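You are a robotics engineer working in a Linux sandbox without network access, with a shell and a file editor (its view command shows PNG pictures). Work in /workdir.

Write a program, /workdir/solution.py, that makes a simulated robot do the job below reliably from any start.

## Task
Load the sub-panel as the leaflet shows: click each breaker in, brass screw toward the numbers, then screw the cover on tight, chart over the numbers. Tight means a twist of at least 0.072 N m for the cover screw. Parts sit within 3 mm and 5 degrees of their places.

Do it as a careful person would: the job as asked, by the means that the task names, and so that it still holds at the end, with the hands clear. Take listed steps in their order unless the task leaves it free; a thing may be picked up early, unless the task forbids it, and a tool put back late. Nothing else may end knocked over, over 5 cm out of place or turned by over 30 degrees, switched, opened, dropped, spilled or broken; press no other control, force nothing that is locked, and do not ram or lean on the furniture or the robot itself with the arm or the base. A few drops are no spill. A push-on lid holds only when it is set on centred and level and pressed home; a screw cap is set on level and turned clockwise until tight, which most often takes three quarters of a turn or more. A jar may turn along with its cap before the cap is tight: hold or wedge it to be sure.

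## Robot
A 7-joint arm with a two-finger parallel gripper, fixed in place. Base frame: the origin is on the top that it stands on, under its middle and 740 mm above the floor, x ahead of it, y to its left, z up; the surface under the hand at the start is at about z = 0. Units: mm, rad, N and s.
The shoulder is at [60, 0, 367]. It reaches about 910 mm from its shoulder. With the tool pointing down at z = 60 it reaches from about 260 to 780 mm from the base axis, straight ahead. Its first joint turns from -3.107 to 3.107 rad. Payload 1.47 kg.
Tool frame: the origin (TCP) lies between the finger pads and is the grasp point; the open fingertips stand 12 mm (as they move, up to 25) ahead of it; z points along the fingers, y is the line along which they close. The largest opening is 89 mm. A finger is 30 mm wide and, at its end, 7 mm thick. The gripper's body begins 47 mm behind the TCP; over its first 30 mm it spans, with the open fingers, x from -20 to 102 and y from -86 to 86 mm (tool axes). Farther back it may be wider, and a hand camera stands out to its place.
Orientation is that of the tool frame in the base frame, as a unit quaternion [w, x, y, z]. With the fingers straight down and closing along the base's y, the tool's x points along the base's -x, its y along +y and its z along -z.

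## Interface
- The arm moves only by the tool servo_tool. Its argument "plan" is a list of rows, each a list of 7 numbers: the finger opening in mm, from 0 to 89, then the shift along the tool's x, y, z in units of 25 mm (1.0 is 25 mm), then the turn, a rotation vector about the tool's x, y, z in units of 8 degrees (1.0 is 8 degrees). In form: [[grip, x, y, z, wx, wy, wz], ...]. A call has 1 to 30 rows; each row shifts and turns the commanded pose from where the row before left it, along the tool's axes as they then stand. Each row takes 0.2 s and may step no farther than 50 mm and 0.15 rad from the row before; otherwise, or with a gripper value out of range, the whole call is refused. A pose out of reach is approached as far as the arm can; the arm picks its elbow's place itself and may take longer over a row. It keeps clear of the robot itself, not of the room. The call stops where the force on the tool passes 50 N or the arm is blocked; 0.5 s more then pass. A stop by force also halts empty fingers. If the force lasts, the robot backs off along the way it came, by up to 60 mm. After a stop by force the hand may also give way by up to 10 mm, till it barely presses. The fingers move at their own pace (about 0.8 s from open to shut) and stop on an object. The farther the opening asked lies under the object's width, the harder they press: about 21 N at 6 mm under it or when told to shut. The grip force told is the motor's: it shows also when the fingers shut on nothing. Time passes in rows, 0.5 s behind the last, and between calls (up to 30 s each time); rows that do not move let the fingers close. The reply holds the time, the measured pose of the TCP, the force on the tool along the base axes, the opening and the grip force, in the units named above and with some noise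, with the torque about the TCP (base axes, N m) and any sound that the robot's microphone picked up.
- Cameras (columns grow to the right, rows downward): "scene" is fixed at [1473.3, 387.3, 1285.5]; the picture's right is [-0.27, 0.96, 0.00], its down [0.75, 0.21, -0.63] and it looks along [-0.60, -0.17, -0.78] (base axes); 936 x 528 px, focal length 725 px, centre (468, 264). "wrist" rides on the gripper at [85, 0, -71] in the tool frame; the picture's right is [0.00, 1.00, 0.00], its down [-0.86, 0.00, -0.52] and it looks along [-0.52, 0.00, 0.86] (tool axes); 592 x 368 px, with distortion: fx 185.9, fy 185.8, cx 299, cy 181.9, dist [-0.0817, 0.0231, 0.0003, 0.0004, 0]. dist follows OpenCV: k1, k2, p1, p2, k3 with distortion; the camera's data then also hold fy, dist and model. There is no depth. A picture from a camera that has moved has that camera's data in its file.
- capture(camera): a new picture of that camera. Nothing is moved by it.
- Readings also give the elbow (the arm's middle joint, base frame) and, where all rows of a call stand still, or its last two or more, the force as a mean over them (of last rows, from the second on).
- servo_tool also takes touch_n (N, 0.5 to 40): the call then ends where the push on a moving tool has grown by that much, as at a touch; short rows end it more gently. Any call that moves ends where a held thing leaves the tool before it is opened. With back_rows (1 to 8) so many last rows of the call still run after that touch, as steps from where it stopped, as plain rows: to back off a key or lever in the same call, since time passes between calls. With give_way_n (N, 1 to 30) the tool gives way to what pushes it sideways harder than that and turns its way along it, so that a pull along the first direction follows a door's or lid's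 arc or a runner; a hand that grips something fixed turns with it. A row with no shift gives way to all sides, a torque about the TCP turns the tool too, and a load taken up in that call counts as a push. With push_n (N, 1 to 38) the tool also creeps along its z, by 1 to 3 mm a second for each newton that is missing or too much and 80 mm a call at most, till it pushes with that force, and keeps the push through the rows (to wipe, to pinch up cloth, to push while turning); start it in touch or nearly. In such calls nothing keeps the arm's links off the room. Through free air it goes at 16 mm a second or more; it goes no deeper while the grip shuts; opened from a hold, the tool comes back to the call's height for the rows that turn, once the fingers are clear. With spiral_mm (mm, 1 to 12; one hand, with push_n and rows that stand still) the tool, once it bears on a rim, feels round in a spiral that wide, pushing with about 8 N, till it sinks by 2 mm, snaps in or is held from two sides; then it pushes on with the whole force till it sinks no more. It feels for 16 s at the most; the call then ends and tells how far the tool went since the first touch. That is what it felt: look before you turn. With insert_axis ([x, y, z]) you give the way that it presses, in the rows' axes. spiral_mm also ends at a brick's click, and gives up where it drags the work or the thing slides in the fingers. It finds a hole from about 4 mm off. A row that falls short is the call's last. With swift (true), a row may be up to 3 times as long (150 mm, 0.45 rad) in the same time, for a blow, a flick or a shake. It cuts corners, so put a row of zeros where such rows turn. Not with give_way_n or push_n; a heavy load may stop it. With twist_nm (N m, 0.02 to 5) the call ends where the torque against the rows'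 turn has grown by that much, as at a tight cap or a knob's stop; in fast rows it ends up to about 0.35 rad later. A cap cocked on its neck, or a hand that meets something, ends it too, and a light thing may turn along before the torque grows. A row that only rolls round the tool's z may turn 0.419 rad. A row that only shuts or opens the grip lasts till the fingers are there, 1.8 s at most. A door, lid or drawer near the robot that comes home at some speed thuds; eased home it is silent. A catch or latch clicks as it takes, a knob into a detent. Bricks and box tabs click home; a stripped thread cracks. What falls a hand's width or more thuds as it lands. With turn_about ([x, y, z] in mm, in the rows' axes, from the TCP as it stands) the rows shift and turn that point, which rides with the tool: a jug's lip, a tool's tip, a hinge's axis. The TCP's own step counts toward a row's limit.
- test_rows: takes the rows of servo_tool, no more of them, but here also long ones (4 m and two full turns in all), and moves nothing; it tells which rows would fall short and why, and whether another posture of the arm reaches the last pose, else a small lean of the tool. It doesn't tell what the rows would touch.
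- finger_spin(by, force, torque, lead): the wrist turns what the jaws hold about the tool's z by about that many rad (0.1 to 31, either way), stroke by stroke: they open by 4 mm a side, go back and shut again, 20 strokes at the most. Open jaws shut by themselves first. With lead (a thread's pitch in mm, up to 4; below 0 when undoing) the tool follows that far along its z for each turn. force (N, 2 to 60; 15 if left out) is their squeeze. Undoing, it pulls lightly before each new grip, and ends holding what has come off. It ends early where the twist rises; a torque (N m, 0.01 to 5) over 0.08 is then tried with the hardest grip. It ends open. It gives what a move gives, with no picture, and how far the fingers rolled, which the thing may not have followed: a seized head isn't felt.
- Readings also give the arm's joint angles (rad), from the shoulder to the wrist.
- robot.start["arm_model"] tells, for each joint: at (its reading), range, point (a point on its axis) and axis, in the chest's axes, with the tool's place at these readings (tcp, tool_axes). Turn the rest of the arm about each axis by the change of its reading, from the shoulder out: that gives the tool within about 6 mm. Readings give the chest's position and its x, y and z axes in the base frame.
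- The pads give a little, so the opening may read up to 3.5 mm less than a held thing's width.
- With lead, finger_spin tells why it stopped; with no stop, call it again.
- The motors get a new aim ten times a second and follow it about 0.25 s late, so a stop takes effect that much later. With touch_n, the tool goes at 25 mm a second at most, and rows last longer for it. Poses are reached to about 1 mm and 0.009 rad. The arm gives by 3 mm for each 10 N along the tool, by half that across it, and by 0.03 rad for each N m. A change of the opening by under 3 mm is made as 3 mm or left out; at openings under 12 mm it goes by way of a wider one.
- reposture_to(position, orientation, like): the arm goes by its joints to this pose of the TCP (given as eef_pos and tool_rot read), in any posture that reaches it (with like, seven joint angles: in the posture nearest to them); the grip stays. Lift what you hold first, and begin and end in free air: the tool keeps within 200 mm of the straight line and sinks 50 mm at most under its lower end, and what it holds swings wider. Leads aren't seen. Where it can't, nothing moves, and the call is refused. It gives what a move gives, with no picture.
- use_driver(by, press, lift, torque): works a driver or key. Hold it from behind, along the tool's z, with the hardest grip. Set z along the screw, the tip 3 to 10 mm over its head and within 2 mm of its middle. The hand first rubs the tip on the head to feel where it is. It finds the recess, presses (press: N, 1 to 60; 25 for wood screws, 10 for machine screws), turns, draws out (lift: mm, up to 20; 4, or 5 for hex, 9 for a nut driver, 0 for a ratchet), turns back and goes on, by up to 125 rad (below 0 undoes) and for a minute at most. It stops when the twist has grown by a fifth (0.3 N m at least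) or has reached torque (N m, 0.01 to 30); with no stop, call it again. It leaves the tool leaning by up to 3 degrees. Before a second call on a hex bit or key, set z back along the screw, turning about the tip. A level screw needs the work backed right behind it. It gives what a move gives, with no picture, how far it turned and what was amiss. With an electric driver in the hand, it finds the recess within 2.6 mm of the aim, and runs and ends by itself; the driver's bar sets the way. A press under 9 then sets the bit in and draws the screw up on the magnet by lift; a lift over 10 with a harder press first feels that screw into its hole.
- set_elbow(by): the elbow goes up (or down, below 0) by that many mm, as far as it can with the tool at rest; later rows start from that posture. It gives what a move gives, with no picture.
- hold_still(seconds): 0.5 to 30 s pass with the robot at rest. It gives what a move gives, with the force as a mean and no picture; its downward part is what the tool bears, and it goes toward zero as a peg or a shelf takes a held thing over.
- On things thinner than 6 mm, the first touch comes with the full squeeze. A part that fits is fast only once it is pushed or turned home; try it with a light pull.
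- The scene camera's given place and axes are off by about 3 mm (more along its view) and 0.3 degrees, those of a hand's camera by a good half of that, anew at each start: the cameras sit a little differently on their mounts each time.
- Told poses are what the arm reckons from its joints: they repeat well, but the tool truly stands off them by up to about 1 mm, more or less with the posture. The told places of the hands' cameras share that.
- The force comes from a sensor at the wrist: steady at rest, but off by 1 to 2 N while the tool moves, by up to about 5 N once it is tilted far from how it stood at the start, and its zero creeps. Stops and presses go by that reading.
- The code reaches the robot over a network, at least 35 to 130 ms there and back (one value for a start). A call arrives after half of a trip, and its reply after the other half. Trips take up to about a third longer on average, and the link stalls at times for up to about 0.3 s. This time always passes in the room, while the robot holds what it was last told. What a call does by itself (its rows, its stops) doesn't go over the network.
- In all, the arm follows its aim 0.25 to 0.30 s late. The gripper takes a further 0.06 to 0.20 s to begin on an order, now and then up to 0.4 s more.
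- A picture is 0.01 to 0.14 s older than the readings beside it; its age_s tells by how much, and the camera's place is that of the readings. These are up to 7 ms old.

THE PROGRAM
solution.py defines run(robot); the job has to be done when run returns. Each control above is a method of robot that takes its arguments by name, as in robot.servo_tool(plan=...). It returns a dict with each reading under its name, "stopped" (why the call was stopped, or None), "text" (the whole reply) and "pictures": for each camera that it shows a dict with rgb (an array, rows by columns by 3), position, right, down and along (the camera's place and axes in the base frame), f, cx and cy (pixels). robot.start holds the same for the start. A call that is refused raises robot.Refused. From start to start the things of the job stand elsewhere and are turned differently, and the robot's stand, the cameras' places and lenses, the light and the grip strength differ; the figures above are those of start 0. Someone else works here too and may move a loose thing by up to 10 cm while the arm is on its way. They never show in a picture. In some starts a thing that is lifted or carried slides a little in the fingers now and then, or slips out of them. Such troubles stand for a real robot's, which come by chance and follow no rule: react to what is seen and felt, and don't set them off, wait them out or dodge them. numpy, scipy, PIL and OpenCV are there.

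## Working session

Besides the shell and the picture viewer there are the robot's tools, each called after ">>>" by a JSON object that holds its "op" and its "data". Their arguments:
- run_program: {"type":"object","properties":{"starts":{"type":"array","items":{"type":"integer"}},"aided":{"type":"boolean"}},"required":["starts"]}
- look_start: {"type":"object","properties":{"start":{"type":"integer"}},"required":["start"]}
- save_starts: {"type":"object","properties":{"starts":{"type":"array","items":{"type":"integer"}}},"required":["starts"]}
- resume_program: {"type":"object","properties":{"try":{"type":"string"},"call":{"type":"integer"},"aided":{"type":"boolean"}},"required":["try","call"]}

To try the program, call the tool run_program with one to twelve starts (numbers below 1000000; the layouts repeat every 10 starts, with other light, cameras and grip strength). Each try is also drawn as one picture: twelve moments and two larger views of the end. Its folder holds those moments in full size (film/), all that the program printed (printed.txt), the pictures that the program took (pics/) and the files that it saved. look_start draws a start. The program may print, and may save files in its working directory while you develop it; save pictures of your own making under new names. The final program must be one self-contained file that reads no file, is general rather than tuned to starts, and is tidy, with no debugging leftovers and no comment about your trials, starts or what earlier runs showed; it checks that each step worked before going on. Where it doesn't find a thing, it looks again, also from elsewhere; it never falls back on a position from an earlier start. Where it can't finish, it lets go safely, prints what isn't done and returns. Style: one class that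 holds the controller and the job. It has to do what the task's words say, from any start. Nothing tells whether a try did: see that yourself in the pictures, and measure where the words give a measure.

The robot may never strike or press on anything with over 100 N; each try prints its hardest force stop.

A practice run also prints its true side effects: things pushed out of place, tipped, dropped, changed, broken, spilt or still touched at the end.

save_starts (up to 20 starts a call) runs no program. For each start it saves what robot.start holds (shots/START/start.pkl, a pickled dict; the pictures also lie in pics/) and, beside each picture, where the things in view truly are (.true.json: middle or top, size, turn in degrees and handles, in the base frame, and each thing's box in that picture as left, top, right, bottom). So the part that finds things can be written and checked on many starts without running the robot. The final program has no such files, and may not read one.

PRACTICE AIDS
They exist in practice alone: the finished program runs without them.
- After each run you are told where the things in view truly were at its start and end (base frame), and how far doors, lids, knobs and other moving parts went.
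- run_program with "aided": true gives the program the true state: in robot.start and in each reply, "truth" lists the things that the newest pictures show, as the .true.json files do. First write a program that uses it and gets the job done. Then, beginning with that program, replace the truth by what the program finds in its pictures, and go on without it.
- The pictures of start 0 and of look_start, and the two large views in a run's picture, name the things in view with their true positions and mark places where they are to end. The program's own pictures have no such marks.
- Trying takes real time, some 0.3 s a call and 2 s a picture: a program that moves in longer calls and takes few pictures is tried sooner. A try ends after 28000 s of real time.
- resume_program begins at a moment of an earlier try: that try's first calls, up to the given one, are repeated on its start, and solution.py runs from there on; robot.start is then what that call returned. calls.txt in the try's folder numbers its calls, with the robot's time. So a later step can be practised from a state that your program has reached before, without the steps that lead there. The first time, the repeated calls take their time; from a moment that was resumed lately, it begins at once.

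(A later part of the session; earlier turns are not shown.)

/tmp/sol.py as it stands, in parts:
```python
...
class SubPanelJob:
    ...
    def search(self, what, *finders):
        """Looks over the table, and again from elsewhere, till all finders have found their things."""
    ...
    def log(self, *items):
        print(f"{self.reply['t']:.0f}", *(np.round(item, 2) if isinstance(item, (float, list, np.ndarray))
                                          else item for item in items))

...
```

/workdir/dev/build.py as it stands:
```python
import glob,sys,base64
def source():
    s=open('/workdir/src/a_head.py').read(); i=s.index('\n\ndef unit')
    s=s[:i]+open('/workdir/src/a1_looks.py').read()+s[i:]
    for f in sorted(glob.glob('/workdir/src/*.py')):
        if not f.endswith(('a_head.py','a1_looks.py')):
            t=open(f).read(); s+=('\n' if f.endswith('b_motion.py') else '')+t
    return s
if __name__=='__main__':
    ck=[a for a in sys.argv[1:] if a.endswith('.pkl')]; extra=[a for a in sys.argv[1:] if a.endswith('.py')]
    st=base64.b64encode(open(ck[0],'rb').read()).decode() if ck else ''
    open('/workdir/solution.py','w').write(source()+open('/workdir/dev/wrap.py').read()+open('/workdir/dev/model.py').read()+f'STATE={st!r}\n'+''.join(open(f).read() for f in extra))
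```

>>> {"op": "resume_program", "data": {"try": "063_start240", "call": 532, "aided": true}}

```text
start 240: the program ran to its end; ended at 818 s after 9 calls; force stops 0; side effects: subpanel breaker7 is still touched; picture: runs/064_start240/film.png
truly, at the start (base frame, mm): grey sub-panel middle [605.0, 89.0, 33.0], turned 45.0 degrees; sub-panel cover middle [741.0, 437.0, 29.0], turned 119.0 degrees; twenty amp breaker middle [294.0, -316.0, 12.0], turned -46.0 degrees; ground fault breaker middle [362.0, -12.0, 12.0], turned 56.0 degrees; ground fault breaker middle [339.0, 141.0, 12.0], turned 40.0 degrees; fifteen amp breaker middle [460.0, 206.0, 12.0], turned 157.0 degrees; twenty amp breaker middle [530.0, -163.0, 12.0], turned 58.0 degrees; fifteen amp breaker middle [357.0, -209.0, 12.0], turned -41.0 degrees; ground fault breaker middle [185.0, -74.0, 37.0], turned -30.0 degrees; fifteen amp breaker middle [268.0, 62.0, 12.0], turned 53.0 degrees; twenty amp breaker middle [463.0, -264.0, 12.0], turned 166.0 degrees; fifteen amp breaker middle [343.0, -111.0, 37.0], turned 43.0 degrees; cover screw middle [436.0, -345.0, 4.0], turned -75.0 degrees; cover screw middle [408.0, 82.0, 4.0], turned 0.0 degrees; leaflet middle [277.0, 314.0, 133.0], turned 43.0 degrees; cross screwdriver middle [727.0, -30.0, 15.0], turned 51.0 degrees
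truly, at the end (base frame, mm): grey sub-panel middle [605.0, 89.0, 33.0], turned 45.0 degrees; sub-panel cover middle [741.0, 437.0, 29.0], turned 119.0 degrees; twenty amp breaker middle [668.0, 151.0, 53.0], turned 45.0 degrees; ground fault breaker middle [560.0, 44.0, 53.0], turned 45.0 degrees; ground fault breaker middle [632.0, 116.0, 53.0], turned 45.0 degrees; fifteen amp breaker middle [614.0, 98.0, 53.0], turned 45.0 degrees; twenty amp breaker middle [596.0, 80.0, 53.0], turned 45.0 degrees; fifteen amp breaker middle [650.0, 134.0, 53.0], turned 45.0 degrees; ground fault breaker middle [542.0, 26.0, 53.0], turned 45.0 degrees; fifteen amp breaker middle [686.0, 169.0, 53.0], turned 44.0 degrees; twenty amp breaker middle [524.0, 8.0, 53.0], turned 45.0 degrees; fifteen amp breaker middle [578.0, 62.0, 53.0], turned 45.0 degrees; cover screw middle [436.0, -345.0, 4.0], turned -75.0 degrees; cross screwdriver middle [727.0, -30.0, 15.0], turned 51.0 degrees; leaflet middle [277.0, 314.0, 133.0], turned 43.0 degrees
start {'t': 807.3, 'eef_pos': [689.4, 172.8, 94.7], 'ft_force': [-1.2, 0.1, -0.9], 'torque': [-0.17, -0.01, 0.06], 'opening': 42.0, 'heard': None, 'stopped': "stopped in row 12: the force on the tool changed by as much as was asked; the commanded pose now lies on the row's line, as far along as the tool got"}
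p28 {'t': 809.5, 'eef_pos': [689.8, 172.4, 87.1], 'ft_force': [-20.2, -5.7, 27.8], 'torque': [-0.43, 0.41, 0.05], 'opening': 42.0, 'heard': 'snap', 'stopped': None}
p2 {'t': 810.9, 'eef_pos': [689.1, 172.9, 87.1], 'ft_force': [-4.7, -1.2, 0.8], 'torque': [-0.35, -0.2, 0.01], 'opening': 42.0, 'heard': None, 'stopped': None}
pull {'t': 812.3, 'eef_pos': [689.0, 172.9, 87.1], 'ft_force': [-5.5, -0.5, -0.7], 'torque': [-0.39, -0.12, 0.01], 'opening': 42.0, 'heard': None, 'stopped': "stopped in row 4: the force on the tool changed by as much as was asked; the commanded pose now lies on the row's line, as far along as the tool got"}
hold {'t': 813.3, 'eef_pos': [689.0, 172.9, 87.1], 'ft_force': [-5.6, -0.7, -0.6], 'torque': [-0.37, -0.12, 0.0], 'opening': 42.0, 'heard': None, 'stopped': None}
p2 {'t': 814.7, 'eef_pos': [689.0, 172.9, 87.1], 'ft_force': [-7.3, -2.0, 1.4], 'torque': [-0.36, -0.12, 0.03], 'opening': 42.0, 'heard': None, 'stopped': None}
[('twenty amp breaker', None), ('ground fault breaker', None), ('ground fault breaker', None), ('fifteen amp breaker', None), ('twenty amp breaker', None), ('fifteen amp breaker', None), ('ground fault breaker', None), ('fifteen amp breaker', None), ('twenty amp breaker', None), ('fifteen amp breaker', None)]
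p36 {'t': 817.0, 'eef_pos': [689.3, 173.0, 87.0], 'ft_force': [-31.4, -8.5, 36.9], 'torque': [-0.61, 0.53, -0.03], 'opening': 42.0, 'heard': None, 'stopped': None}
p2 {'t': 818.4, 'eef_pos': [689.3, 173.0, 87.0], 'ft_force': [-4.7, -0.2, -2.4], 'torque': [-0.42, -0.2, -0.05], 'opening': 42.0, 'heard': None, 'stopped': None}
[('twenty amp breaker', None), ('ground fault breaker', None), ('ground fault breaker', None), ('fifteen amp breaker', None), ('twenty amp breaker', None), ('fifteen amp breaker', None), ('ground fault breaker', None), ('fifteen amp breaker', None), ('twenty amp breaker', None), ('fifteen amp breaker', None)]
```

```bash
cd /workdir && cp dev/final_v3.py solution.py; ls runs | tail -3; grep -h -E " (touch|push|spiral) " runs/062_*/log.txt | head -40
```

```text
063_start248
063_start249
064_start240
76 t123 touch [-1.44 -0.33 -1.37]
77 t125 push [-1.45 -0.47  0.03] [-12.5  -0.9  25.7] snap
119 t185 touch [-0.15  0.36 -5.06]
120 t188 push [ 0.14 -0.12  0.94] [-16.3  -3.5  27.6] snap
184 t284 touch [-0.15  0.18 -5.11]
185 t286 push [ 0.34  0.81 -0.01] [-14.7  -3.7  26.8] snap
213 t323 touch [ 0.66 -0.   -7.17]
214 t325 push [ 0.09  0.67 -0.58] [-14.8  -4.9  27.3] snap
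253 t391 touch [ 0.45  0.29 -5.93]
254 t394 push [ 1.23  0.57 -0.42] [-13.7  -4.4  26.6] snap
319 t498 touch [-0.92 -0.14 -6.48]
320 t500 push [-0.45 -0.06  0.31] [-17.9  -2.8  27. ] snap
393 t618 touch [-0.85 -0.57 -1.05]
394 t620 push [-0.86 -0.71  0.45] [-13.6  -3.2  26.7] snap
479 t753 touch [-0.2  -0.16 -5.17]
480 t755 push [-0.12  0.54 -0.77] [-19.3  -6.5  27. ] snap
530 t826 touch [-0.02 -0.53 -3.59]
531 t828 push [-0.73 -0.3   0.83] [-18.9  -6.   27.2] snap
637 t981 touch [-0.89 -0.19 -1.49]
638 t983 push [-1.54 -0.25 -0.3 ] [-13.6  -3.1  26.8] snap
72 t130 touch [ 0.65  0.22 -7.43]
73 t132 push [-0.29  0.56  0.06] [-13.3  -2.5  26. ] snap
121 t204 touch [ 0.63  0.14 -6.81]
122 t206 push [-0.73  1.08  0.68] [-13.   -3.9  24.9] snap
172 t282 touch [ 0.37  0.2  -6.26]
173 t284 push [0.11 0.53 0.64] [-12.5  -3.6  25.6] snap
223 t360 touch [-0.68 -0.42 -1.27]
224 t362 push [-1.04 -0.91  0.03] [-11.5  -2.3  27.6] snap
309 t503 touch [-0.42  0.25 -2.82]
310 t505 push [0.58 1.1  0.78] [-13.5  -5.4  26.8] snap
364 t586 touch [ 0.04  0.22 -2.11]
365 t589 push [0.6  0.65 0.69] [-14.9  -5.7  27.4] snap
419 t677 touch [-0.51  0.18 -4.76]
420 t679 push [-0.35  0.41 -0.25] [-16.5  -7.4  27.3] snap
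501 t805 touch [-0.74 -0.18 -0.9 ]
502 t807 push [-1.59 -0.73  0.5 ] [-14.4  -4.2  26.9] snap
581 t929 touch [-0.08  0.07 -4.34]
582 t931 push [-0.51  0.49  1.06] [-16.1  -8.3  25.8] snap
629 t1008 touch [-0.5  -0.81 -1.56]
630 t1011 push [-0.44 -0.58 -0.26] [-15.   -4.8  27.5] snap
```

```bash
cd /workdir && d=$(ls -d runs/062_* | head -1); awk '$1>=636 && $1<=646' $d/trace.txt | cut -c1-170; cat > solution.py <<'E'
import numpy as np
def run(robot):
    r = robot.start
    print({k: r.get(k) for k in ('t','eef_pos','ft_force','torque','opening','heard','stopped')})
    r=robot.capture(camera='scene'); print([t for t in r['truth'] if 'fifteen' in t['name']][-2:])
E
```

```text
636 servo_tool {'plan': (1, [-0.1, -0.4, 0.7], 0.0)} t=977.1 eef_pos=[688.8, 173.4, 107.6] ft_force=[0.1, -0.3, -0.9] torque=[0.13, -0.06, 0.02] opening=42.0 q [ 0.31  0.
637 servo_tool {'plan': (16, [-0.4, 0.0, 23.0], 0.0), 'touch_n': 4} t=980.9 eef_pos=[689.3, 173.5, 89.2] ft_force=[0.9, 0.6, 0.6] torque=[0.13, -0.12, 0.06] opening=42.0 
638 servo_tool {'plan': (8, [0.0, 0.0, 0.0], 0.0), 'push_n': 28.0, 'insert_axis': [0.0, 0.0, 1.0]} t=983.1 eef_pos=[689.8, 173.9, 88.0] ft_force=[-13.6, -3.1, 26.8] torqu
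639 servo_tool {'plan': (4, [0.0, 0.0, 0.0], 0.0), 'push_n': 2.0, 'insert_axis': [0.0, 0.0, 1.0]} t=984.6 eef_pos=[689.1, 173.0, 88.1] ft_force=[1.9, 1.2, -0.1] torque=[0
640 servo_tool {'plan': (1, [0.0, 0.0, 0.0], 56.0)} t=985.8 eef_pos=[689.2, 172.5, 88.5] ft_force=[0.0, -0.3, 0.2] torque=[0.05, -0.05, 0.02] opening=56.4 q [ 0.29  0.95 
641 servo_tool {'plan': (5, [-0.0, -0.0, -70.0], 56.0)} t=987.4 eef_pos=[689.7, 173.9, 157.7] ft_force=[-0.1, -0.8, -0.2] torque=[0.11, -0.03, 0.02] opening=56.4 q [ 0.3 
642 reposture_to {} t=992.8 eef_pos=[694.4, 351.9, 202.9] ft_force=[-0.1, -0.6, -0.1] torque=[0.07, -0.05, -0.01] opening=56.4 q [ 0.42  0.95  0.    1.04  0.37  1.04 -1.3
643 hold_still {'seconds': 0.5} t=993.9 eef_pos=[694.3, 352.0, 203.1] ft_force=[0.0, -0.5, -0.1] torque=[0.06, -0.04, -0.01] opening=56.4 q [ 0.42  0.95  0.    1.04  0.37
644 capture {'camera': 'wrist'} q [0]
645 reposture_to {} t=998.1 eef_pos=[645.3, 436.6, 123.2] ft_force=[-0.1, -0.2, 0.2] torque=[0.03, -0.03, 0.02] opening=56.4 q [ 0.75  1.14 -0.04  0.92 -0.35  1.01  1.44]
646 hold_still {'seconds': 0.5} t=999.2 eef_pos=[645.5, 436.3, 123.2] ft_force=[-0.1, -0.3, 0.2] torque=[0.05, -0.03, 0.03] opening=56.4 q [ 0.75  1.14 -0.04  0.92 -0.35 
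```

>>> {"op": "resume_program", "data": {"try": "063_start240", "call": 541, "aided": true}}

```text
start 240: the program ran to its end; ended at 820 s after 1 calls; force stops 0; side effects: none; picture: runs/065_start240/film.png
truly, at the start (base frame, mm): grey sub-panel middle [605.0, 89.0, 33.0], turned 45.0 degrees; sub-panel cover middle [741.0, 437.0, 29.0], turned 119.0 degrees; twenty amp breaker middle [294.0, -316.0, 12.0], turned -46.0 degrees; ground fault breaker middle [362.0, -12.0, 12.0], turned 56.0 degrees; ground fault breaker middle [339.0, 141.0, 12.0], turned 40.0 degrees; fifteen amp breaker middle [460.0, 206.0, 12.0], turned 157.0 degrees; twenty amp breaker middle [530.0, -163.0, 12.0], turned 58.0 degrees; fifteen amp breaker middle [357.0, -209.0, 12.0], turned -41.0 degrees; ground fault breaker middle [185.0, -74.0, 37.0], turned -30.0 degrees; fifteen amp breaker middle [268.0, 62.0, 12.0], turned 53.0 degrees; twenty amp breaker middle [463.0, -264.0, 12.0], turned 166.0 degrees; fifteen amp breaker middle [343.0, -111.0, 37.0], turned 43.0 degrees; cover screw middle [436.0, -345.0, 4.0], turned -75.0 degrees; cover screw middle [408.0, 82.0, 4.0], turned 0.0 degrees; leaflet middle [277.0, 314.0, 133.0], turned 43.0 degrees; cross screwdriver middle [727.0, -30.0, 15.0], turned 51.0 degrees
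truly, at the end (base frame, mm): grey sub-panel middle [605.0, 89.0, 33.0], turned 45.0 degrees; sub-panel cover middle [741.0, 437.0, 29.0], turned 119.0 degrees; twenty amp breaker middle [668.0, 151.0, 53.0], turned 45.0 degrees; ground fault breaker middle [560.0, 44.0, 53.0], turned 45.0 degrees; ground fault breaker middle [632.0, 116.0, 53.0], turned 45.0 degrees; fifteen amp breaker middle [614.0, 98.0, 53.0], turned 45.0 degrees; twenty amp breaker middle [596.0, 80.0, 53.0], turned 45.0 degrees; fifteen amp breaker middle [650.0, 134.0, 53.0], turned 45.0 degrees; ground fault breaker middle [542.0, 26.0, 53.0], turned 45.0 degrees; fifteen amp breaker middle [686.0, 169.0, 53.0], turned 45.0 degrees; twenty amp breaker middle [524.0, 8.0, 53.0], turned 45.0 degrees; fifteen amp breaker middle [578.0, 62.0, 53.0], turned 45.0 degrees; cover screw middle [436.0, -345.0, 4.0], turned -75.0 degrees; leaflet middle [277.0, 314.0, 133.0], turned 43.0 degrees; cross screwdriver middle [727.0, -30.0, 15.0], turned 51.0 degrees
{'t': 820.0, 'eef_pos': [695.9, 351.9, 202.4], 'ft_force': [-0.4, 0.5, -0.1], 'torque': [-0.08, -0.02, -0.03], 'opening': 56.3, 'heard': None, 'stopped': None}
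[{'name': 'fifteen amp breaker', 'centre': [686.0, 169.0, 53.0], 'size': [25.0, 75.0, 73.0], 'yaw': 45.0, 'tilt': 0, 'foot_top_z': [16.0, 89.0]}, {'name': 'fifteen amp breaker', 'centre': [578.0, 62.0, 53.0], 'size': [25.0, 75.0, 73.0], 'yaw': 45.0, 'tilt': 0, 'foot_top_z': [16.0, 89.0]}]
```

```bash
cd /workdir && cp solution.py dev/probe.py && cp dev/final_v3.py solution.py
```

```text
(no output)
```

```bash
cd /workdir && wc -l runs/065_start240/calls.txt; head -3 runs/065_start240/calls.txt; paste <(cut -d' ' -f1,2,4 runs/063_start240/calls.txt) <(cut -d' ' -f1,2,4 runs/065_start240/calls.txt) | awk 'NF==6{d=$2-$5; if (d-p>0.25||p-d>0.25) print $0, d; p=d}' | head -40; ls runs/065_start240/pics | tail -4; cp dev/probe.py solution.py
```

```text
542 runs/065_start240/calls.txt
1 1.0 s servo_tool
2 4.2 s reposture_to
3 5.7 s reposture_to
532 809.5 servo_tool	532 807.3 servo_tool 2.2
535 814.8 servo_tool	535 812.2 servo_tool 2.6
542 826.6 reposture_to	542 820.0 capture 6.6
594_wrist.json
594_wrist.png
595_scene.json
595_scene.png
```

>>> {"op": "resume_program", "data": {"try": "063_start240", "call": 705, "aided": true}}

```text
start 240: the program ran to its end; ended at 1087 s after 1 calls; force stops 0; side effects: none; picture: runs/066_start240/film.png
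truly, at the start (base frame, mm): grey sub-panel middle [605.0, 89.0, 33.0], turned 45.0 degrees; sub-panel cover middle [741.0, 437.0, 29.0], turned 119.0 degrees; twenty amp breaker middle [294.0, -316.0, 12.0], turned -46.0 degrees; ground fault breaker middle [362.0, -12.0, 12.0], turned 56.0 degrees; ground fault breaker middle [339.0, 141.0, 12.0], turned 40.0 degrees; fifteen amp breaker middle [460.0, 206.0, 12.0], turned 157.0 degrees; twenty amp breaker middle [530.0, -163.0, 12.0], turned 58.0 degrees; fifteen amp breaker middle [357.0, -209.0, 12.0], turned -41.0 degrees; ground fault breaker middle [185.0, -74.0, 37.0], turned -30.0 degrees; fifteen amp breaker middle [268.0, 62.0, 12.0], turned 53.0 degrees; twenty amp breaker middle [463.0, -264.0, 12.0], turned 166.0 degrees; fifteen amp breaker middle [343.0, -111.0, 37.0], turned 43.0 degrees; cover screw middle [436.0, -345.0, 4.0], turned -75.0 degrees; cover screw middle [408.0, 82.0, 4.0], turned 0.0 degrees; leaflet middle [277.0, 314.0, 133.0], turned 43.0 degrees; cross screwdriver middle [727.0, -30.0, 15.0], turned 51.0 degrees
truly, at the end (base frame, mm): grey sub-panel middle [605.0, 89.0, 33.0], turned 45.0 degrees; sub-panel cover middle [606.0, 89.0, 79.0], turned 45.0 degrees; twenty amp breaker middle [668.0, 151.0, 53.0], turned 45.0 degrees; ground fault breaker middle [560.0, 44.0, 53.0], turned 45.0 degrees; ground fault breaker middle [632.0, 116.0, 53.0], turned 45.0 degrees; fifteen amp breaker middle [614.0, 98.0, 53.0], turned 45.0 degrees; twenty amp breaker middle [596.0, 80.0, 53.0], turned 45.0 degrees; fifteen amp breaker middle [650.0, 134.0, 53.0], turned 45.0 degrees; ground fault breaker middle [542.0, 26.0, 53.0], turned 45.0 degrees; fifteen amp breaker middle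 [686.0, 169.0, 53.0], turned 45.0 degrees; twenty amp breaker middle [524.0, 8.0, 53.0], turned 45.0 degrees; fifteen amp breaker middle [578.0, 62.0, 53.0], turned 45.0 degrees; cover screw middle [436.0, -345.0, 4.0], turned -75.0 degrees
{'t': 1087.1, 'eef_pos': [31.3, -338.7, 220.3], 'ft_force': [-0.4, 0.6, -0.5], 'torque': [-0.08, -0.07, 0.04], 'opening': 88.9, 'heard': None, 'stopped': None}
[{'name': 'fifteen amp breaker', 'centre': [686.0, 169.0, 53.0], 'size': [25.0, 75.0, 73.0], 'yaw': 45.0, 'tilt': 0, 'foot_top_z': [16.0, 89.0]}, {'name': 'fifteen amp breaker', 'centre': [578.0, 62.0, 53.0], 'size': [25.0, 75.0, 73.0], 'yaw': 45.0, 'tilt': 0, 'foot_top_z': [16.0, 89.0]}]
```

```bash
cd /workdir && cp dev/final_v3.py solution.py
```

```text
(no output)
```

```bash
cd /workdir && paste runs/063_start240/calls.txt runs/065_start240/calls.txt | sed -n '1,4p;100p;200p;300p;400p;480,484p;500p;524,542p'; paste <(cut -d' ' -f1,2,4 runs/063_start240/calls.txt) <(cut -d' ' -f1,2,4 runs/066_start240/calls.txt) | awk 'NF==6{d=$2-$5; if (d-p>0.15||p-d>0.15) print $0, d; p=d}' | head -40
```

```text
1 1.0 s servo_tool	1 1.0 s servo_tool
2 4.2 s reposture_to	2 4.2 s reposture_to
3 5.7 s reposture_to	3 5.7 s reposture_to
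4 6.5 s servo_tool	4 6.5 s servo_tool
100 164.5 s servo_tool	100 164.5 s servo_tool
200 298.8 s hold_still	200 298.8 s hold_still
300 451.6 s reposture_to	300 451.6 s reposture_to
400 613.4 s servo_tool	400 613.4 s servo_tool
480 734.2 s hold_still	480 734.2 s hold_still
481 734.2 s capture	481 734.2 s capture
482 735.1 s servo_tool	482 735.1 s servo_tool
483 736.3 s servo_tool	483 736.3 s servo_tool
484 738.4 s servo_tool	484 738.4 s servo_tool
500 766.1 s servo_tool	500 766.1 s servo_tool
524 798.7 s reposture_to	524 798.7 s reposture_to
525 800.1 s reposture_to	525 800.1 s reposture_to
526 801.0 s reposture_to	526 801.0 s reposture_to
527 802.1 s hold_still	527 802.1 s hold_still
528 802.2 s capture	528 802.2 s capture
529 803.2 s servo_tool	529 803.2 s servo_tool
530 805.8 s servo_tool	530 805.8 s servo_tool
531 806.6 s servo_tool	531 806.6 s servo_tool
532 809.5 s servo_tool	532 807.3 s servo_tool
533 811.7 s servo_tool	533 809.5 s servo_tool
534 813.1 s servo_tool	534 810.9 s servo_tool
535 814.8 s servo_tool	535 812.2 s servo_tool
536 816.2 s servo_tool	536 813.6 s servo_tool
537 818.0 s servo_tool	537 815.4 s servo_tool
538 819.6 s servo_tool	538 817.0 s servo_tool
539 821.4 s reposture_to	539 818.8 s reposture_to
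540 822.5 s hold_still	540 819.9 s hold_still
541 822.6 s capture	541 820.0 s capture
542 826.6 s reposture_to	542 820.0 s capture
541 822.6 capture	541 820.0 capture 2.6
555 846.4 reposture_to	555 844.4 reposture_to 2
558 851.8 reposture_to	558 850.6 reposture_to 1.2
568 871.4 reposture_to	568 869.5 reposture_to 1.9
569 874.5 servo_tool	569 871.9 servo_tool 2.6
590 909.9 reposture_to	590 908.1 reposture_to 1.8
591 912.3 servo_tool	591 911.2 servo_tool 1.1
594 916.5 servo_tool	594 915.2 servo_tool 1.3
609 941.4 servo_tool	609 940.0 servo_tool 1.4
612 945.2 servo_tool	612 943.9 servo_tool 1.3
618 955.5 servo_tool	618 954.2 servo_tool 1.3
622 964.3 servo_tool	622 963.2 servo_tool 1.1
625 969.1 reposture_to	625 967.8 reposture_to 1.3
635 984.6 servo_tool	635 982.7 servo_tool 1.9
655 1016.0 servo_tool	655 1014.7 servo_tool 1.3
657 1018.0 servo_tool	657 1017.5 servo_tool 0.5
683 1058.3 servo_tool	683 1058.0 servo_tool 0.3
688 1063.6 servo_tool	688 1062.5 servo_tool 1.1
689 1064.5 servo_tool	689 1063.2 servo_tool 1.3
692 1068.0 servo_tool	692 1066.0 servo_tool 2
702 1087.9 reposture_to	702 1085.0 reposture_to 2.9
706 1091.5 reposture_to	706 1087.1 capture 4.4
```

```bash
cd /workdir && paste <(cut -d' ' -f1,2,4 runs/063_start240/calls.txt) <(cut -d' ' -f1,2,4 runs/064_start240/calls.txt) | awk 'NF==6{d=$2-$5; if (d-p>0.15||p-d>0.15) print $0, d; p=d}' | head -4
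echo; grep -h " push " runs/0[3-6]*/log.txt | wc -l; grep " push " runs/0[3-6]*/log.txt | grep -v snap | cut -c1-150
echo; grep -c spiral runs/0[4-6]*/log.txt | grep -v ':0' | head -20
python3 - <<'E'
import glob,re,numpy as np
F=[]
for f in glob.glob('/workdir/runs/0[4-6]*/log.txt'):
    for l in open(f):
        m=re.search(r' push \[(.*?)\] \[(.*?)\] (\S+)',l)
        if m: F.append([*map(float,m[1].split()),*map(float,m[2].replace(',',' ').split())])
F=np.array(F); lat=np.hypot(F[:,3],F[:,4])
print(len(F),np.percentile(lat,[0,5,50,95,99,100]),np.percentile(F[:,5],[0,5,50,95,100]),np.percentile(F[:,2],[0,1,5,50,95,99,100]))
E
# unaided tidy runs: how many seatings went through the pull test
python3 - <<'E'
import glob
for d in sorted(glob.glob('/workdir/runs/06[03]_*')):
    c=[l.split() for l in open(d+'/calls.txt')]
    t=[float(x[1]) for x in c]; du=[0]+[round(b-a,1) for a,b in zip(t,t[1:])]
    out=[]
    for i in range(3,len(c)-8):
        if c[i][3]=='capture' and all(x[3]=='servo_tool' for x in c[i+1:i+8]) and 2.3<du[i+2]<3.2 and du[i+1]<1.4:
            j=i+1
            while c[j][3]=='servo_tool': j+=1
            k=[n for n in range(i+4,j-1) if 2.05<du[n]<2.6 and 1.3<du[n+1]<1.75]
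            if k: out.append(j-k[-1] if len(k)==1 else (j-k[0]))
    print(d[-8:],out)
E
```

```text
348 530.2 servo_tool	348 530.4 servo_tool -0.2
385 588.4 servo_tool	385 588.1 servo_tool 0.3
387 592.1 servo_tool	387 591.6 servo_tool 0.5
411 626.6 servo_tool	411 625.9 servo_tool 0.7

1092
runs/031_start56/log.txt:439 t694 push [-0.55 -0.04  1.41] [-1.9 -0.9 -1.2] None
runs/047_start95/log.txt:400 t642 push [-0.12 -0.02 -0.05] [-4.   0.8 -2.3] None
runs/062_start167/log.txt:397 t634 push [ 1.19 -0.31 -2.21] [-0.5  0.   1.3] pop

runs/054_start128/log.txt:1
runs/061_start159/log.txt:1
803 [ 0.5        10.81267723 14.00571312 18.11725692 21.1536178  24.04100663] [-2.3 25.4 26.8 28.3 36.7] [-6.59   -2.2056 -0.74    0.66    1.9     2.7796  3.98  ]
start150 [4, 4, 4, 4, 4, 4, 4, 4, 4]
start151 [4, 4, 4, 4, 4, 4, 4, 4, 4]
start152 [4, 4, 4, 4, 4, 4, 4, 4, 4]
start153 [4, 4, 4, 4, 4, 4, 4, 4, 4, 4]
start154 [4, 4, 4, 4, 4, 4]
start155 [4, 4, 4, 4, 4, 4, 4, 4, 4]
start156 [4, 4, 4, 4, 4, 4, 4, 8, 4]
start157 [4, 4, 4, 4, 4, 4, 4, 4, 4, 4]
start158 [4, 4, 4, 4, 4, 4, 4, 4, 8, 4]
start159 [4, 4, 4, 4, 4, 4, 4, 4]
start240 [4, 4, 4, 4, 4, 4, 4, 6]
start241 [4, 4, 4, 4, 4, 4, 4, 4, 4]
start242 [4, 4, 4, 4, 4, 4, 4, 4, 4]
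start243 [12, 4, 4, 4, 4, 4, 4, 4, 4, 4]
start244 [4, 4, 4, 4, 4, 4, 4, 4, 4, 4]
start245 [4, 4, 4]
start246 [4, 4, 4, 4, 4, 4, 4, 4, 4, 4]
start247 [4, 4, 4, 4, 4, 4, 4, 4, 4, 4]
start248 [4, 4, 8, 4, 4, 4, 4, 4]
start249 [4, 4, 4, 4, 4, 4, 4, 4, 4, 4]
```

```bash
cd /workdir && for p in "031_start56 439" "047_start95 400" "062_start167 397"; do set -- $p; echo == $1; awk -v n=$2 '$1>=n-7 && $1<=n+3' runs/$1/trace.txt | sed -e 's/ q \[.*//' -e "s/'insert_axis[^}]*//" -e 's/stopped=stopped in row \([0-9]*\).*/STOP \1/' | cut -c1-220; awk -v n=$2 '$1>=n-7 && $1<=n+60' runs/$1/log.txt | cut -c1-130 | head -14; done; echo; grep -h "heard=" runs/0[56]*/trace.txt | sed -e 's/.*heard=//' -e 's/ stopped.*//' -e 's/ q \[.*//' | sort | uniq -c; grep -h "'push_n': 36" runs/0[3-6]*/trace.txt | cut -c1-250 | head
```

```text
== 031_start56
432 servo_tool {'plan': (1, [0.5, -0.2, 1.4], 0.0)} t=683.7 eef_pos=[671.2, 96.1, 107.9] ft_force=[-0.4, 0.0, -1.1] torque=[0.0, -0.06, 0.0] opening=42.0
433 servo_tool {'plan': (1, [-0.5, 1.0, -0.8], 0.0)} t=684.5 eef_pos=[672.2, 93.7, 108.9] ft_force=[-0.3, 0.0, -1.1] torque=[-0.01, -0.05, 0.0] opening=42.0
434 servo_tool {'plan': (1, [0.4, -1.4, 0.2], 0.0)} t=685.4 eef_pos=[670.9, 95.2, 108.5] ft_force=[-0.5, 0.0, -1.0] torque=[-0.01, -0.07, 0.0] opening=42.0
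435 servo_tool {'plan': (1, [0.3, 0.6, -0.2], 0.0)} t=686.2 eef_pos=[672.0, 94.7, 109.2] ft_force=[0.0, 0.3, -0.9] torque=[-0.05, -0.03, 0.0] opening=42.0
436 servo_tool {'plan': (16, [-0.2, 0.2, 23.0], 0.0), 'touch_n': 4} t=689.3 eef_pos=[671.5, 94.9, 94.6] ft_force=[-0.4, -0.1, -1.0] torque=[0.01, -0.07, 0.0] opening=42.0 STOP 13
437 servo_tool {'plan': (8, [0.0, 0.0, 0.0], 0.0), 'push_n': 28.0, } t=691.5 eef_pos=[674.1, 97.1, 87.8] ft_force=[-12.7, -3.0, 27.5] torque=[-0.47, 0.56, 0.11] opening=42.0
438 servo_tool {'plan': (4, [0.0, 0.0, 0.0], 0.0), 'push_n': 2.0, } t=693.0 eef_pos=[671.9, 95.4, 87.1] ft_force=[-0.9, -0.2, -2.3] torque=[-0.09, -0.37, 0.1] opening=42.0 heard=snap
439 servo_tool {'plan': (5, [0.1, -0.0, -5.0], 0.0), 'touch_n': 5} t=694.3 eef_pos=[671.1, 94.7, 87.3] ft_force=[-1.9, -0.9, -1.2] torque=[0.0, -0.04, 0.01] opening=42.0 STOP 4
440 servo_tool {'plan': (4, [0.0, 0.0, 0.0], 0.0), 'push_n': 2.0, } t=695.7 eef_pos=[671.2, 94.8, 87.3] ft_force=[-4.3, -2.3, 1.6] torque=[-0.01, -0.27, 0.03] opening=42.0
441 servo_tool {'plan': (1, [0.0, 0.0, 0.0], 56.0)} t=697.4 eef_pos=[671.2, 94.7, 87.3] ft_force=[-0.3, 0.0, -0.1] torque=[-0.01, -0.05, 0.0] opening=56.4
442 servo_tool {'plan': (5, [-0.0, -0.0, -70.0], 56.0)} t=699.1 eef_pos=[671.6, 94.1, 155.7] ft_force=[-0.5, 0.3, -0.5] torque=[-0.05, -0.08, 0.01] opening=56.4
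436 t689 touch [-0.08  0.04 -5.89]
439 t694 push [-0.55 -0.04  1.41] [-1.9 -0.9 -1.2] None
442 t699 CHECKPOINT 442 stage 10
445 t705 inspect blue lying 0.86 0.48 [0.17 1.44 0.  ]
445 t705 set lying 90.0 46.5 [ 320.6  -279.56]
451 t718 carry True 20.0 21 0.0 0.68 56.8
454 t723 held 0.42 [0.76 0.55 0.1 ] [-0.04  0.07 -0.15]
462 t736 inspect blue lying 0.97 0.0 [0.29 0.57 0.  ]
462 t736 set upright 60.0 42 [ 416.89 -251.27]
468 t748 carry True 20.0 35 0.0 0.01 100.34
474 t755 held 1.0 [-1.16 -0.01 -0.03] [-0.01  0.97  0.03]
482 t764 inspect blue upright 0.94 1.95 [ 0.48 -0.03  0.  ]
490 t776 carry True 20.0 65 0.0 0.4 185.75
494 t785 held 0.89 [1.48 0.11 0.53] [ 0.01 -0.9   0.06]
== 047_start95
393 servo_tool {'plan': (1, [0.5, -0.5, 0.5], 0.0)} t=631.1 eef_pos=[635.3, 49.0, 107.9] ft_force=[-0.7, 1.0, -1.7] torque=[-0.14, -0.11, -0.01] opening=42.0
394 servo_tool {'plan': (1, [-0.3, 0.7, -0.2], 0.0)} t=632.0 eef_pos=[635.2, 47.7, 107.2] ft_force=[-0.8, 0.9, -1.3] torque=[-0.14, -0.13, -0.01] opening=42.0
395 servo_tool {'plan': (1, [0.7, -0.1, -0.8], 0.0)} t=632.8 eef_pos=[636.1, 49.8, 108.7] ft_force=[-1.3, 1.5, -1.6] torque=[-0.21, -0.2, -0.02] opening=42.0
396 servo_tool {'plan': (1, [-1.4, 0.7, 0.6], 0.0)} t=633.7 eef_pos=[636.5, 47.0, 108.5] ft_force=[-0.7, 1.0, -1.2] torque=[-0.14, -0.11, -0.02] opening=42.0
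397 servo_tool {'plan': (16, [-0.4, 0.2, 23.0], 0.0), 'touch_n': 4} t=637.1 eef_pos=[635.0, 46.8, 91.3] ft_force=[-1.2, 0.6, -1.3] torque=[-0.15, -0.1, 0.0] opening=42.0 STOP 14
398 servo_tool {'plan': (8, [0.0, 0.0, 0.0], 0.0), 'push_n': 28.0, } t=639.4 eef_pos=[637.4, 48.6, 88.8] ft_force=[-14.9, 0.0, 27.1] torque=[-0.49, 0.51, 0.18] opening=42.0
399 servo_tool {'plan': (4, [0.0, 0.0, 0.0], 0.0), 'push_n': 2.0, } t=640.8 eef_pos=[635.1, 47.8, 88.1] ft_force=[-3.3, 0.6, -2.4] torque=[-0.31, -0.41, 0.1] opening=42.0 heard=snap
400 servo_tool {'plan': (5, [0.1, -0.0, -5.0], 0.0), 'touch_n': 5} t=642.4 eef_pos=[635.1, 47.8, 88.1] ft_force=[-4.0, 0.8, -2.3] torque=[-0.19, -0.16, 0.01] opening=42.0 STOP 5
401 servo_tool {'plan': (4, [0.0, 0.0, 0.0], 0.0), 'push_n': 2.0, } t=643.8 eef_pos=[635.1, 47.8, 88.1] ft_force=[-8.7, 0.2, 0.9] torque=[-0.19, -0.45, 0.26] opening=42.0
402 servo_tool {'plan': (1, [0.0, 0.0, 0.0], 56.0)} t=645.9 eef_pos=[635.3, 47.9, 88.2] ft_force=[-1.0, 0.8, 0.1] torque=[-0.12, -0.15, -0.02] opening=56.4
403 servo_tool {'plan': (5, [-0.0, -0.0, -70.0], 56.0)} t=647.5 eef_pos=[635.1, 46.5, 156.5] ft_force=[-1.0, 0.7, -0.5] torque=[-0.1, -0.15, -0.02] opening=56.4
397 t637 touch [-0.84  0.58 -3.27]
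400 t642 push [-0.12 -0.02 -0.05] [-4.   0.8 -2.3] None
403 t648 CHECKPOINT 403 stage 8
407 t653 inspect blue lying 0.93 0.49 [-1.07  0.45  0.  ]
407 t653 set upright 55.0 75 [ 348.19 -378.71]
413 t666 carry True 30.0 42 0.0 0.02 59.37
420 t675 held 0.73 [ 1.15  0.11 -1.19] [-0.19 -0.8  -0.12]
423 t679 down 0.89
428 t686 inspect blue upright 0.91 1.9 [0.67 0.17 0.  ]
436 t698 carry True 20.0 47 0.0 0.46 186.02
439 t705 held 0.59 [ 2.18 -0.53  1.25] [-0.37 -1.08 -0.05]
439 t705 panel 0.83 [ 0.23 -0.14]
447 t716 touch [ 0.01  0.54 -1.89]
448 t718 push [-1.01  0.39 -0.12] [-15.7   0.1  27.5] snap
== 062_start167
390 servo_tool {'plan': (1, [0.8, -0.5, 0.1], 0.0)} t=623.4 eef_pos=[669.8, 92.4, 106.0] ft_force=[0.2, 0.1, -0.6] torque=[0.0, 0.07, 0.01] opening=42.2
391 servo_tool {'plan': (1, [-0.4, 0.4, -0.5], 0.0)} t=624.2 eef_pos=[669.9, 91.5, 107.0] ft_force=[-0.1, -0.1, -0.5] torque=[0.03, 0.0, 0.01] opening=42.2
392 servo_tool {'plan': (1, [0.1, -0.3, 0.5], 0.0)} t=625.0 eef_pos=[669.9, 91.9, 107.1] ft_force=[0.2, -0.1, -0.2] torque=[0.02, 0.04, 0.01] opening=42.2
393 servo_tool {'plan': (1, [-0.1, -0.0, 0.6], 0.0)} t=625.8 eef_pos=[669.8, 92.0, 105.9] ft_force=[0.2, 0.0, -0.6] torque=[0.01, 0.06, 0.01] opening=42.2
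394 servo_tool {'plan': (16, [-0.5, 0.2, 23.0], 0.0), 'touch_n': 4} t=629.0 eef_pos=[669.5, 91.4, 91.1] ft_force=[0.1, -0.1, -1.5] torque=[-0.07, 0.1, 0.09] opening=42.2 STOP 13
395 servo_tool {'plan': (8, [0.0, 0.0, 0.0], 0.0), 'push_n': 28.0, } t=631.2 eef_pos=[672.6, 93.8, 88.4] ft_force=[-11.9, -1.2, 25.7] torque=[-0.27, 0.61, 0.07] opening=42.2
396 servo_tool {'plan': (4, [0.0, 0.0, 0.0], 0.0), 'push_n': 2.0, } t=632.6 eef_pos=[669.8, 92.6, 87.5] ft_force=[0.8, 0.5, -2.5] torque=[-0.03, -0.31, 0.1] opening=42.2 heard=snap
397 servo_tool {'plan': (5, [0.2, -0.0, -5.0], 0.0), 'touch_n': 5} t=633.9 eef_pos=[670.0, 92.4, 88.7] ft_force=[-0.5, 0.0, 1.3] torque=[-0.01, 0.13, 0.02] opening=42.2 heard=pop STOP 4
398 servo_tool {'plan': (4, [0.0, 0.0, 0.0], 0.0), 'push_n': 2.0, } t=635.3 eef_pos=[670.0, 92.5, 88.7] ft_force=[1.1, 0.2, 0.4] torque=[0.06, 0.01, 0.03] opening=42.2
399 servo_tool {'plan': (1, [0.0, 0.0, 0.0], 56.0)} t=636.5 eef_pos=[669.6, 92.2, 88.3] ft_force=[0.1, -0.2, 0.5] torque=[0.04, 0.03, 0.02] opening=56.2
400 servo_tool {'plan': (5, [0.0, -0.0, -70.0], 56.0)} t=638.1 eef_pos=[668.9, 90.8, 157.8] ft_force=[-0.1, -0.2, 0.0] torque=[0.04, 0.03, 0.01] opening=56.2
394 t629 touch [ 0.2   0.08 -4.63]
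397 t634 push [ 1.19 -0.31 -2.21] [-0.5  0.   1.3] pop
409 t650 press 89.11 [0.14 0.3  1.3 ]
412 t655 pressed [-0.16  0.3  -0.3 ]
422 t667 press 63.65 [1.01 0.29 0.1 ]
425 t671 pressed [0.91 0.29 0.1 ]
431 t680 press 38.19 [-0.32 -0.22 -0.1 ]
434 t685 pressed [-0.22 -0.22 -0.1 ]
444 t697 press 12.73 [ 0.05 -0.23  0.2 ]
447 t701 pressed [-0.05  0.07  0.1 ]
454 t710 press -12.73 [ 0.53  0.06 -0.1 ]
457 t715 pressed [ 0.53  0.06 -0.1 ]

      9 pop
      5 pop, pop
      1 pop, pop, pop
      1 pop, pop, pop, pop
      1 pop, snap
    620 snap
      4 snap, snap
112 servo_tool {'plan': (8, [0.0, 0.0, 0.0], 0.0), 'push_n': 36.0, 'insert_axis': [0.0, 0.0, 1.0]} t=196.5 eef_pos=[539.1, -26.9, 87.5] ft_force=[-15.9, -1.1, 34.5] torque=[-0.11, 0.59, -0.12] opening=42.0 heard=snap
163 servo_tool {'plan': (8, [0.0, 0.0, 0.0], 0.0), 'push_n': 36.0, 'insert_axis': [0.0, 0.0, 1.0]} t=270.7 eef_pos=[544.0, -41.7, 87.3] ft_force=[-14.8, -2.2, 34.8] torque=[-0.06, 0.66, 0.18] opening=41.9 heard=snap
180 servo_tool {'plan': (8, [0.0, 0.0, 0.0], 0.0), 'push_n': 36.0, 'insert_axis': [0.0, 0.0, 1.0]} t=293.0 eef_pos=[571.4, 159.8, 86.8] ft_force=[-21.9, -7.1, 33.8] torque=[0.06, 0.44, 0.04] opening=42.0 heard=snap
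79 servo_tool {'plan': (8, [0.0, 0.0, 0.0], 0.0), 'push_n': 36.0, 'insert_axis': [0.0, 0.0, 1.0]} t=136.5 eef_pos=[530.1, -58.5, 94.8] ft_force=[-13.7, 2.3, 34.9] torque=[0.04, 0.51, -0.01] opening=42.1 q [-0.14  0.44  0.02  2.23  0.    0.46 -0.92]
475 servo_tool {'plan': (8, [0.0, 0.0, 0.0], 0.0), 'push_n': 36.0, 'insert_axis': [0.0, 0.0, 1.0]} t=748.5 eef_pos=[653.4, 68.3, 86.2] ft_force=[-18.2, -3.3, 35.3] torque=[-0.1, 0.65, 0.03] opening=42.2 heard=snap q [-0.17  0.79  0.33  1.67 -0.34  0.
1223 servo_tool {'plan': (8, [0.0, 0.0, 0.0], 0.0), 'push_n': 36.0, 'insert_axis': [0.0, 0.0, 1.0]} t=1881.2 eef_pos=[672.0, 93.7, 87.9] ft_force=[-23.9, -2.6, 34.3] torque=[-0.43, 0.69, 0.13] opening=42.1 heard=snap q [ 0.14  0.82  0.01  1.56 -0.01 
456 servo_tool {'plan': (8, [0.0, 0.0, 0.0], 0.0), 'push_n': 36.0, 'insert_axis': [0.0, 0.0, 1.0]} t=735.0 eef_pos=[571.5, 115.7, 87.5] ft_force=[-18.9, -6.1, 35.1] torque=[-0.23, 0.67, -0.09] opening=41.9 heard=snap q [ 0.2   0.58  0.02  2.01 -0.   
86 servo_tool {'plan': (8, [0.0, 0.0, 0.0], 0.0), 'push_n': 36.0, 'insert_axis': [0.0, 0.0, 1.0]} t=146.1 eef_pos=[527.9, -59.3, 87.9] ft_force=[-18.0, 0.3, 32.9] torque=[-0.29, 0.42, 0.03] opening=42.0 heard=snap q [-0.17  0.45  0.04  2.24  0.    0.
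87 servo_tool {'plan': (8, [0.0, 0.0, 0.0], 0.0), 'push_n': 36.0, 'insert_axis': [0.0, 0.0, 1.0]} t=168.8 eef_pos=[519.8, -44.5, 87.3] ft_force=[-18.3, -0.6, 35.2] torque=[-0.24, 0.33, -0.14] opening=42.0 heard=snap q [-0.52  0.48  0.4   2.26 -0.38  
116 servo_tool {'plan': (8, [0.0, 0.0, 0.0], 0.0), 'push_n': 36.0, 'insert_axis': [0.0, 0.0, 1.0]} t=211.9 eef_pos=[538.6, -27.2, 87.2] ft_force=[-18.0, -0.7, 33.3] torque=[-0.18, 0.49, -0.08] opening=42.0 heard=snap q [-0.12  0.47  0.05  2.2  -0.05 
```

```bash
cd /workdir && grep -h -B3 -E "snap, snap|pop, snap" runs/0[56]*/trace.txt | sed -e 's/ q \[.*//' -e "s/'insert_axis[^}]*//" -e 's/stopped=stopped in row \([0-9]*\).*/STOP \1/' | cut -c1-200 | head -24; grep -n "listen\|heard" src/*.py; cat dev/ed.py; cat dev/final.py; cat dev/x5.py | head -30
```

```text
559 servo_tool {'plan': (5, [-2.4, 5.9, 0.5], 0.0), 'touch_n': 9} t=932.9 eef_pos=[719.5, 12.8, 106.8] ft_force=[4.0, -0.1, -0.2] torque=[-0.05, 0.17, -0.06] opening=21.6
560 servo_tool {'plan': (1, [0.0, 0.0, 0.0], 0.0)} t=933.7 eef_pos=[719.5, 12.8, 106.7] ft_force=[4.0, -0.1, 0.0] torque=[-0.05, 0.15, -0.07] opening=21.6
561 servo_tool {'plan': (1, [0.1, 1.6, -0.3], 0.0)} t=934.6 eef_pos=[718.4, 12.9, 107.1] ft_force=[5.3, 1.1, -0.2] torque=[-0.03, 0.11, -0.09] opening=21.6 heard=pop, pop
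562 servo_tool {'plan': (1, [0.0, 0.0, 0.0], 42.0)} t=936.7 eef_pos=[718.9, 13.5, 106.8] ft_force=[0.1, -0.8, -0.3] torque=[0.12, 0.04, 0.01] opening=41.6 heard=snap, snap
--
568 servo_tool {'plan': (1, [0.0, 0.0, 0.0], 0.0)} t=932.9 eef_pos=[550.2, -331.3, 108.4] ft_force=[-3.8, 1.0, -0.6] torque=[-0.04, -0.07, 0.04] opening=21.6
569 servo_tool {'plan': (1, [0.5, -1.4, -0.7], 0.0)} t=933.8 eef_pos=[551.3, -331.6, 109.1] ft_force=[-4.8, 1.1, 0.2] torque=[-0.03, 0.03, 0.15] opening=21.6 heard=pop, pop, pop
570 servo_tool {'plan': (1, [0.1, -0.4, 0.2], 0.0)} t=934.6 eef_pos=[551.7, -332.0, 109.1] ft_force=[-6.1, 1.5, 0.3] torque=[0.01, 0.07, 0.14] opening=21.6 heard=snap
571 servo_tool {'plan': (1, [0.0, 0.0, 0.0], 42.0)} t=937.0 eef_pos=[550.8, -331.3, 107.5] ft_force=[-0.4, 0.2, 0.1] torque=[-0.03, -0.07, 0.03] opening=42.1 heard=snap, snap
--
372 servo_tool {'plan': (1, [-2.4, -0.0, 4.0], 0.0)} t=622.2 eef_pos=[646.0, 88.4, 107.8] ft_force=[0.2, 0.1, -0.6] torque=[-0.03, 0.0, 0.0] opening=42.1
373 servo_tool {'plan': (16, [-0.1, -0.0, 23.0], 0.0), 'touch_n': 4} t=624.6 eef_pos=[646.1, 88.9, 99.2] ft_force=[-0.4, 0.2, 0.2] torque=[0.01, 0.01, 0.03] opening=42.1 STOP 9
374 servo_tool {'plan': (4, [0.0, 0.0, 0.0], 0.0), 'push_n': 10.0, } t=633.5 eef_pos=[641.6, 88.3, 94.1] ft_force=[0.2, 0.0, 1.1] torque=[0.0, 0.03, 0.02] opening=42.1 heard=pop STOP 4
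375 servo_tool {'plan': (8, [0.0, 0.0, 0.0], 0.0), 'push_n': 28.0, } t=635.8 eef_pos=[644.2, 89.4, 92.2] ft_force=[-11.5, -2.6, 27.0] torque=[-0.17, 0.54, 0.09] opening=42.1 heard=snap, snap
--
595 servo_tool {'plan': (8, [-0.5, -10.5, 0.5], 0.0), 'touch_n': 9} t=941.9 eef_pos=[503.6, 219.8, 108.6] ft_force=[2.7, 1.8, 0.5] torque=[-0.08, 0.09, 0.04] opening=21.6
596 servo_tool {'plan': (1, [0.0, 0.0, 0.0], 0.0)} t=942.7 eef_pos=[503.5, 219.8, 108.6] ft_force=[2.6, 1.6, 0.6] torque=[0.01, 0.05, 0.01] opening=21.6
597 servo_tool {'plan': (1, [0.1, 1.0, -0.8], 0.0)} t=943.6 eef_pos=[503.1, 219.7, 108.6] ft_force=[3.2, 2.5, 0.3] torque=[-0.05, 0.04, 0.16] opening=21.6 heard=pop, pop
598 servo_tool {'plan': (1, [0.3, 0.7, -0.8], 0.0)} t=944.4 eef_pos=[502.9, 219.4, 109.7] ft_force=[5.9, 4.9, -1.5] torque=[-0.08, 0.08, 0.11] opening=21.6 heard=snap, snap
--
179 servo_tool {'plan': (6, [1.2, 0.5, 51.0], 0.0), 'touch_n': 5} t=287.4 eef_pos=[537.4, -215.2, 115.9] ft_force=[0.1, 0.2, -1.0] torque=[-0.04, 0.01, -0.01] opening=42.0
180 servo_tool {'plan': (1, [-2.3, 0.0, 4.1], 0.0)} t=288.5 eef_pos=[537.7, -217.9, 112.0] ft_force=[-0.1, 0.2, -0.9] torque=[-0.03, -0.01, 0.0] opening=42.0
181 servo_tool {'plan': (16, [0.5, 0.2, 23.0], 0.0), 'touch_n': 4} t=291.7 eef_pos=[537.7, -218.3, 98.1] ft_force=[-0.2, 0.4, 0.4] torque=[-0.1, -0.06, 0.0] opening=42.0 STOP 13
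182 servo_tool {'plan': (8, [0.0, 0.0, 0.0], 0.0), 'push_n': 28.0, } t=294.0 eef_pos=[537.6, -218.9, 91.6] ft_force=[-12.6, 6.1, 27.3] torque=[-0.11, 0.21, -0.08] opening=42.0 heard=pop, snap
src/b_motion.py:119:        return self.listen(reply)
src/b_motion.py:121:    def listen(self, reply):
src/b_motion.py:122:        """A breaker pops as it comes loose; which one it was cannot be heard."""
src/b_motion.py:123:        if "pop" in str(reply.get("heard")):
src/c_sight.py:7:        return self.develop(self.listen(self.robot.capture(camera="wrist"))["pictures"]["wrist"])
src/f_breakers.py:149:            if "snap" in str(self.press(force, rows=8).get("heard")):
src/f_breakers.py:175:            self.log("spiral", (inverse(over(0)) @ self.pose)[:3, 3], self.reply.get("heard"))
src/f_breakers.py:178:        self.log("push", (inverse(over(0)) @ self.pose)[:3, 3], self.reply["ft_force"], self.reply.get("heard"))
src/i_driver.py:123:        self.log("twists", turned / DEG, slack, zero, twists, self.tip(), self.reply.get("heard"))
def sub(f,a,b):
    f='/workdir/src/'+f; s=open(f).read(); assert s.count(a)==1,(f,s.count(a),a); open(f,'w').write(s.replace(a,b))
def between(f,a,b,new):
    f='/workdir/src/'+f; s=open(f).read(); i=s.index(a); k=s.index(b,i+len(a)) if b else len(s); open(f,'w').write(s[:i]+new+s[k:])
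"""Builds the tidy solution.py from src/: strips the development logging."""
import ast,sys
from build import source
def strip(s):
    tree=ast.parse(s); drop=set()
    def is_log(n): return isinstance(n,ast.Expr) and isinstance(n.value,ast.Call) and getattr(n.value.func,'attr','')=='log' and getattr(n.value.func.value,'id','')=='self'
    for n in ast.walk(tree):
        if is_log(n) or isinstance(n,ast.If) and (all(map(is_log,n.body)) or 'checkpoint' in ast.dump(n.test)):
            drop|=set(range(n.lineno,n.end_lineno+1))
        if isinstance(n,ast.FunctionDef) and n.name=='log': drop|=set(range(n.lineno,n.end_lineno+2))
    return ''.join(l for i,l in enumerate(s.splitlines(True),1) if i not in drop)
def check(s):
    tree=ast.parse(s)
    names=[n.id for n in ast.walk(tree) if isinstance(n,ast.Name) and isinstance(n.ctx,ast.Load)]+[n.attr for n in ast.walk(tree) if isinstance(n,ast.Attribute) and isinstance(n.ctx,ast.Load)]
    for f in ast.walk(tree):
        if isinstance(f,ast.FunctionDef):
            st={n.id for n in ast.walk(f) if isinstance(n,ast.Name) and isinstance(n.ctx,ast.Store)}|{a.arg for a in f.args.args}
            ld={n.id for n in ast.walk(f) if isinstance(n,ast.Name) and isinstance(n.ctx,ast.Load)}
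            if st-ld-{'_'}: print('unused in',f.name,st-ld-{'_'})
            if f.name not in names and f.name not in('run','__init__'): print('unused def',f.name)
    top={n.id for m in tree.body if isinstance(m,ast.Assign) for n in ast.walk(m) if isinstance(n,ast.Name) and isinstance(n.ctx,ast.Store)}
    attrs={n.attr for n in ast.walk(tree) if isinstance(n,ast.Attribute) and isinstance(n.ctx,ast.Store)}
    print('unused names',[t for t in top|attrs if t not in names])
    for i,l in enumerate(s.splitlines(),1):
        if len(l)>120: print('long',i,l.strip()[:70])
    print(len(s.splitlines()),'lines')
s=strip(source()); check(s)
open(sys.argv[1] if len(sys.argv)>1 else '/workdir/solution.py','w').write(s)

def experiment(j):
    for a, b, off in (([0.34, 0.69, 0.03, 2.0, 0.75, 0.86, 0.58], [1.84, 1.57, -1.26, 2.14, -0.63, -0.59, 2.05], turn(-Z * 1.0) @ shift(0, 0, 110)),
                      ([-0.97, 0.56, -0.01, 2.23, 0.02, 0.34, 1.03], [-1.38, 1.74, 1.25, 1.64, -0.14, 0.81, -1.83], shift(0, 0, 110))):
        ends = off @ j.forward(np.array([a, b]))[0]
        qa = j.solve(ends[:1], np.array([a]))[0][0]
        seeds = np.array([[qa[0] + .5, .8, 0, 1.8, r, 0.9, t] for r in (-2.8, -1.5, 0, 1.5, 2.8) for t in (-2.5, -1, 1, 2.5)])
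        qs, ok = j.solve(np.repeat(ends[1:], len(seeds), 0), seeds, wrap=True)
        ok &= qs[:, 5] > 0.3
        qb = qs[ok][np.argmin(j.strain(qs[ok]))]
        j.log('plan', qa, qb)
        tools = j.forward(j.sweep(qa, qb))[0]
        j.log('low', tools[:, 2, 3].min())
        tools[:, 2, 3] = np.linspace(tools[0, 2, 3], tools[-1, 2, 3], len(tools))
        for go in (lambda t: j.move(*t), j.glide):
            j.move(shift(Z * 100) @ j.aim)
            j.swing_to(ends[0], qa)
            try: go(tools[(len(tools) - 1) % 2::2])
            except Setback as e: j.log(e)
            j.log('end', j.joints)
```

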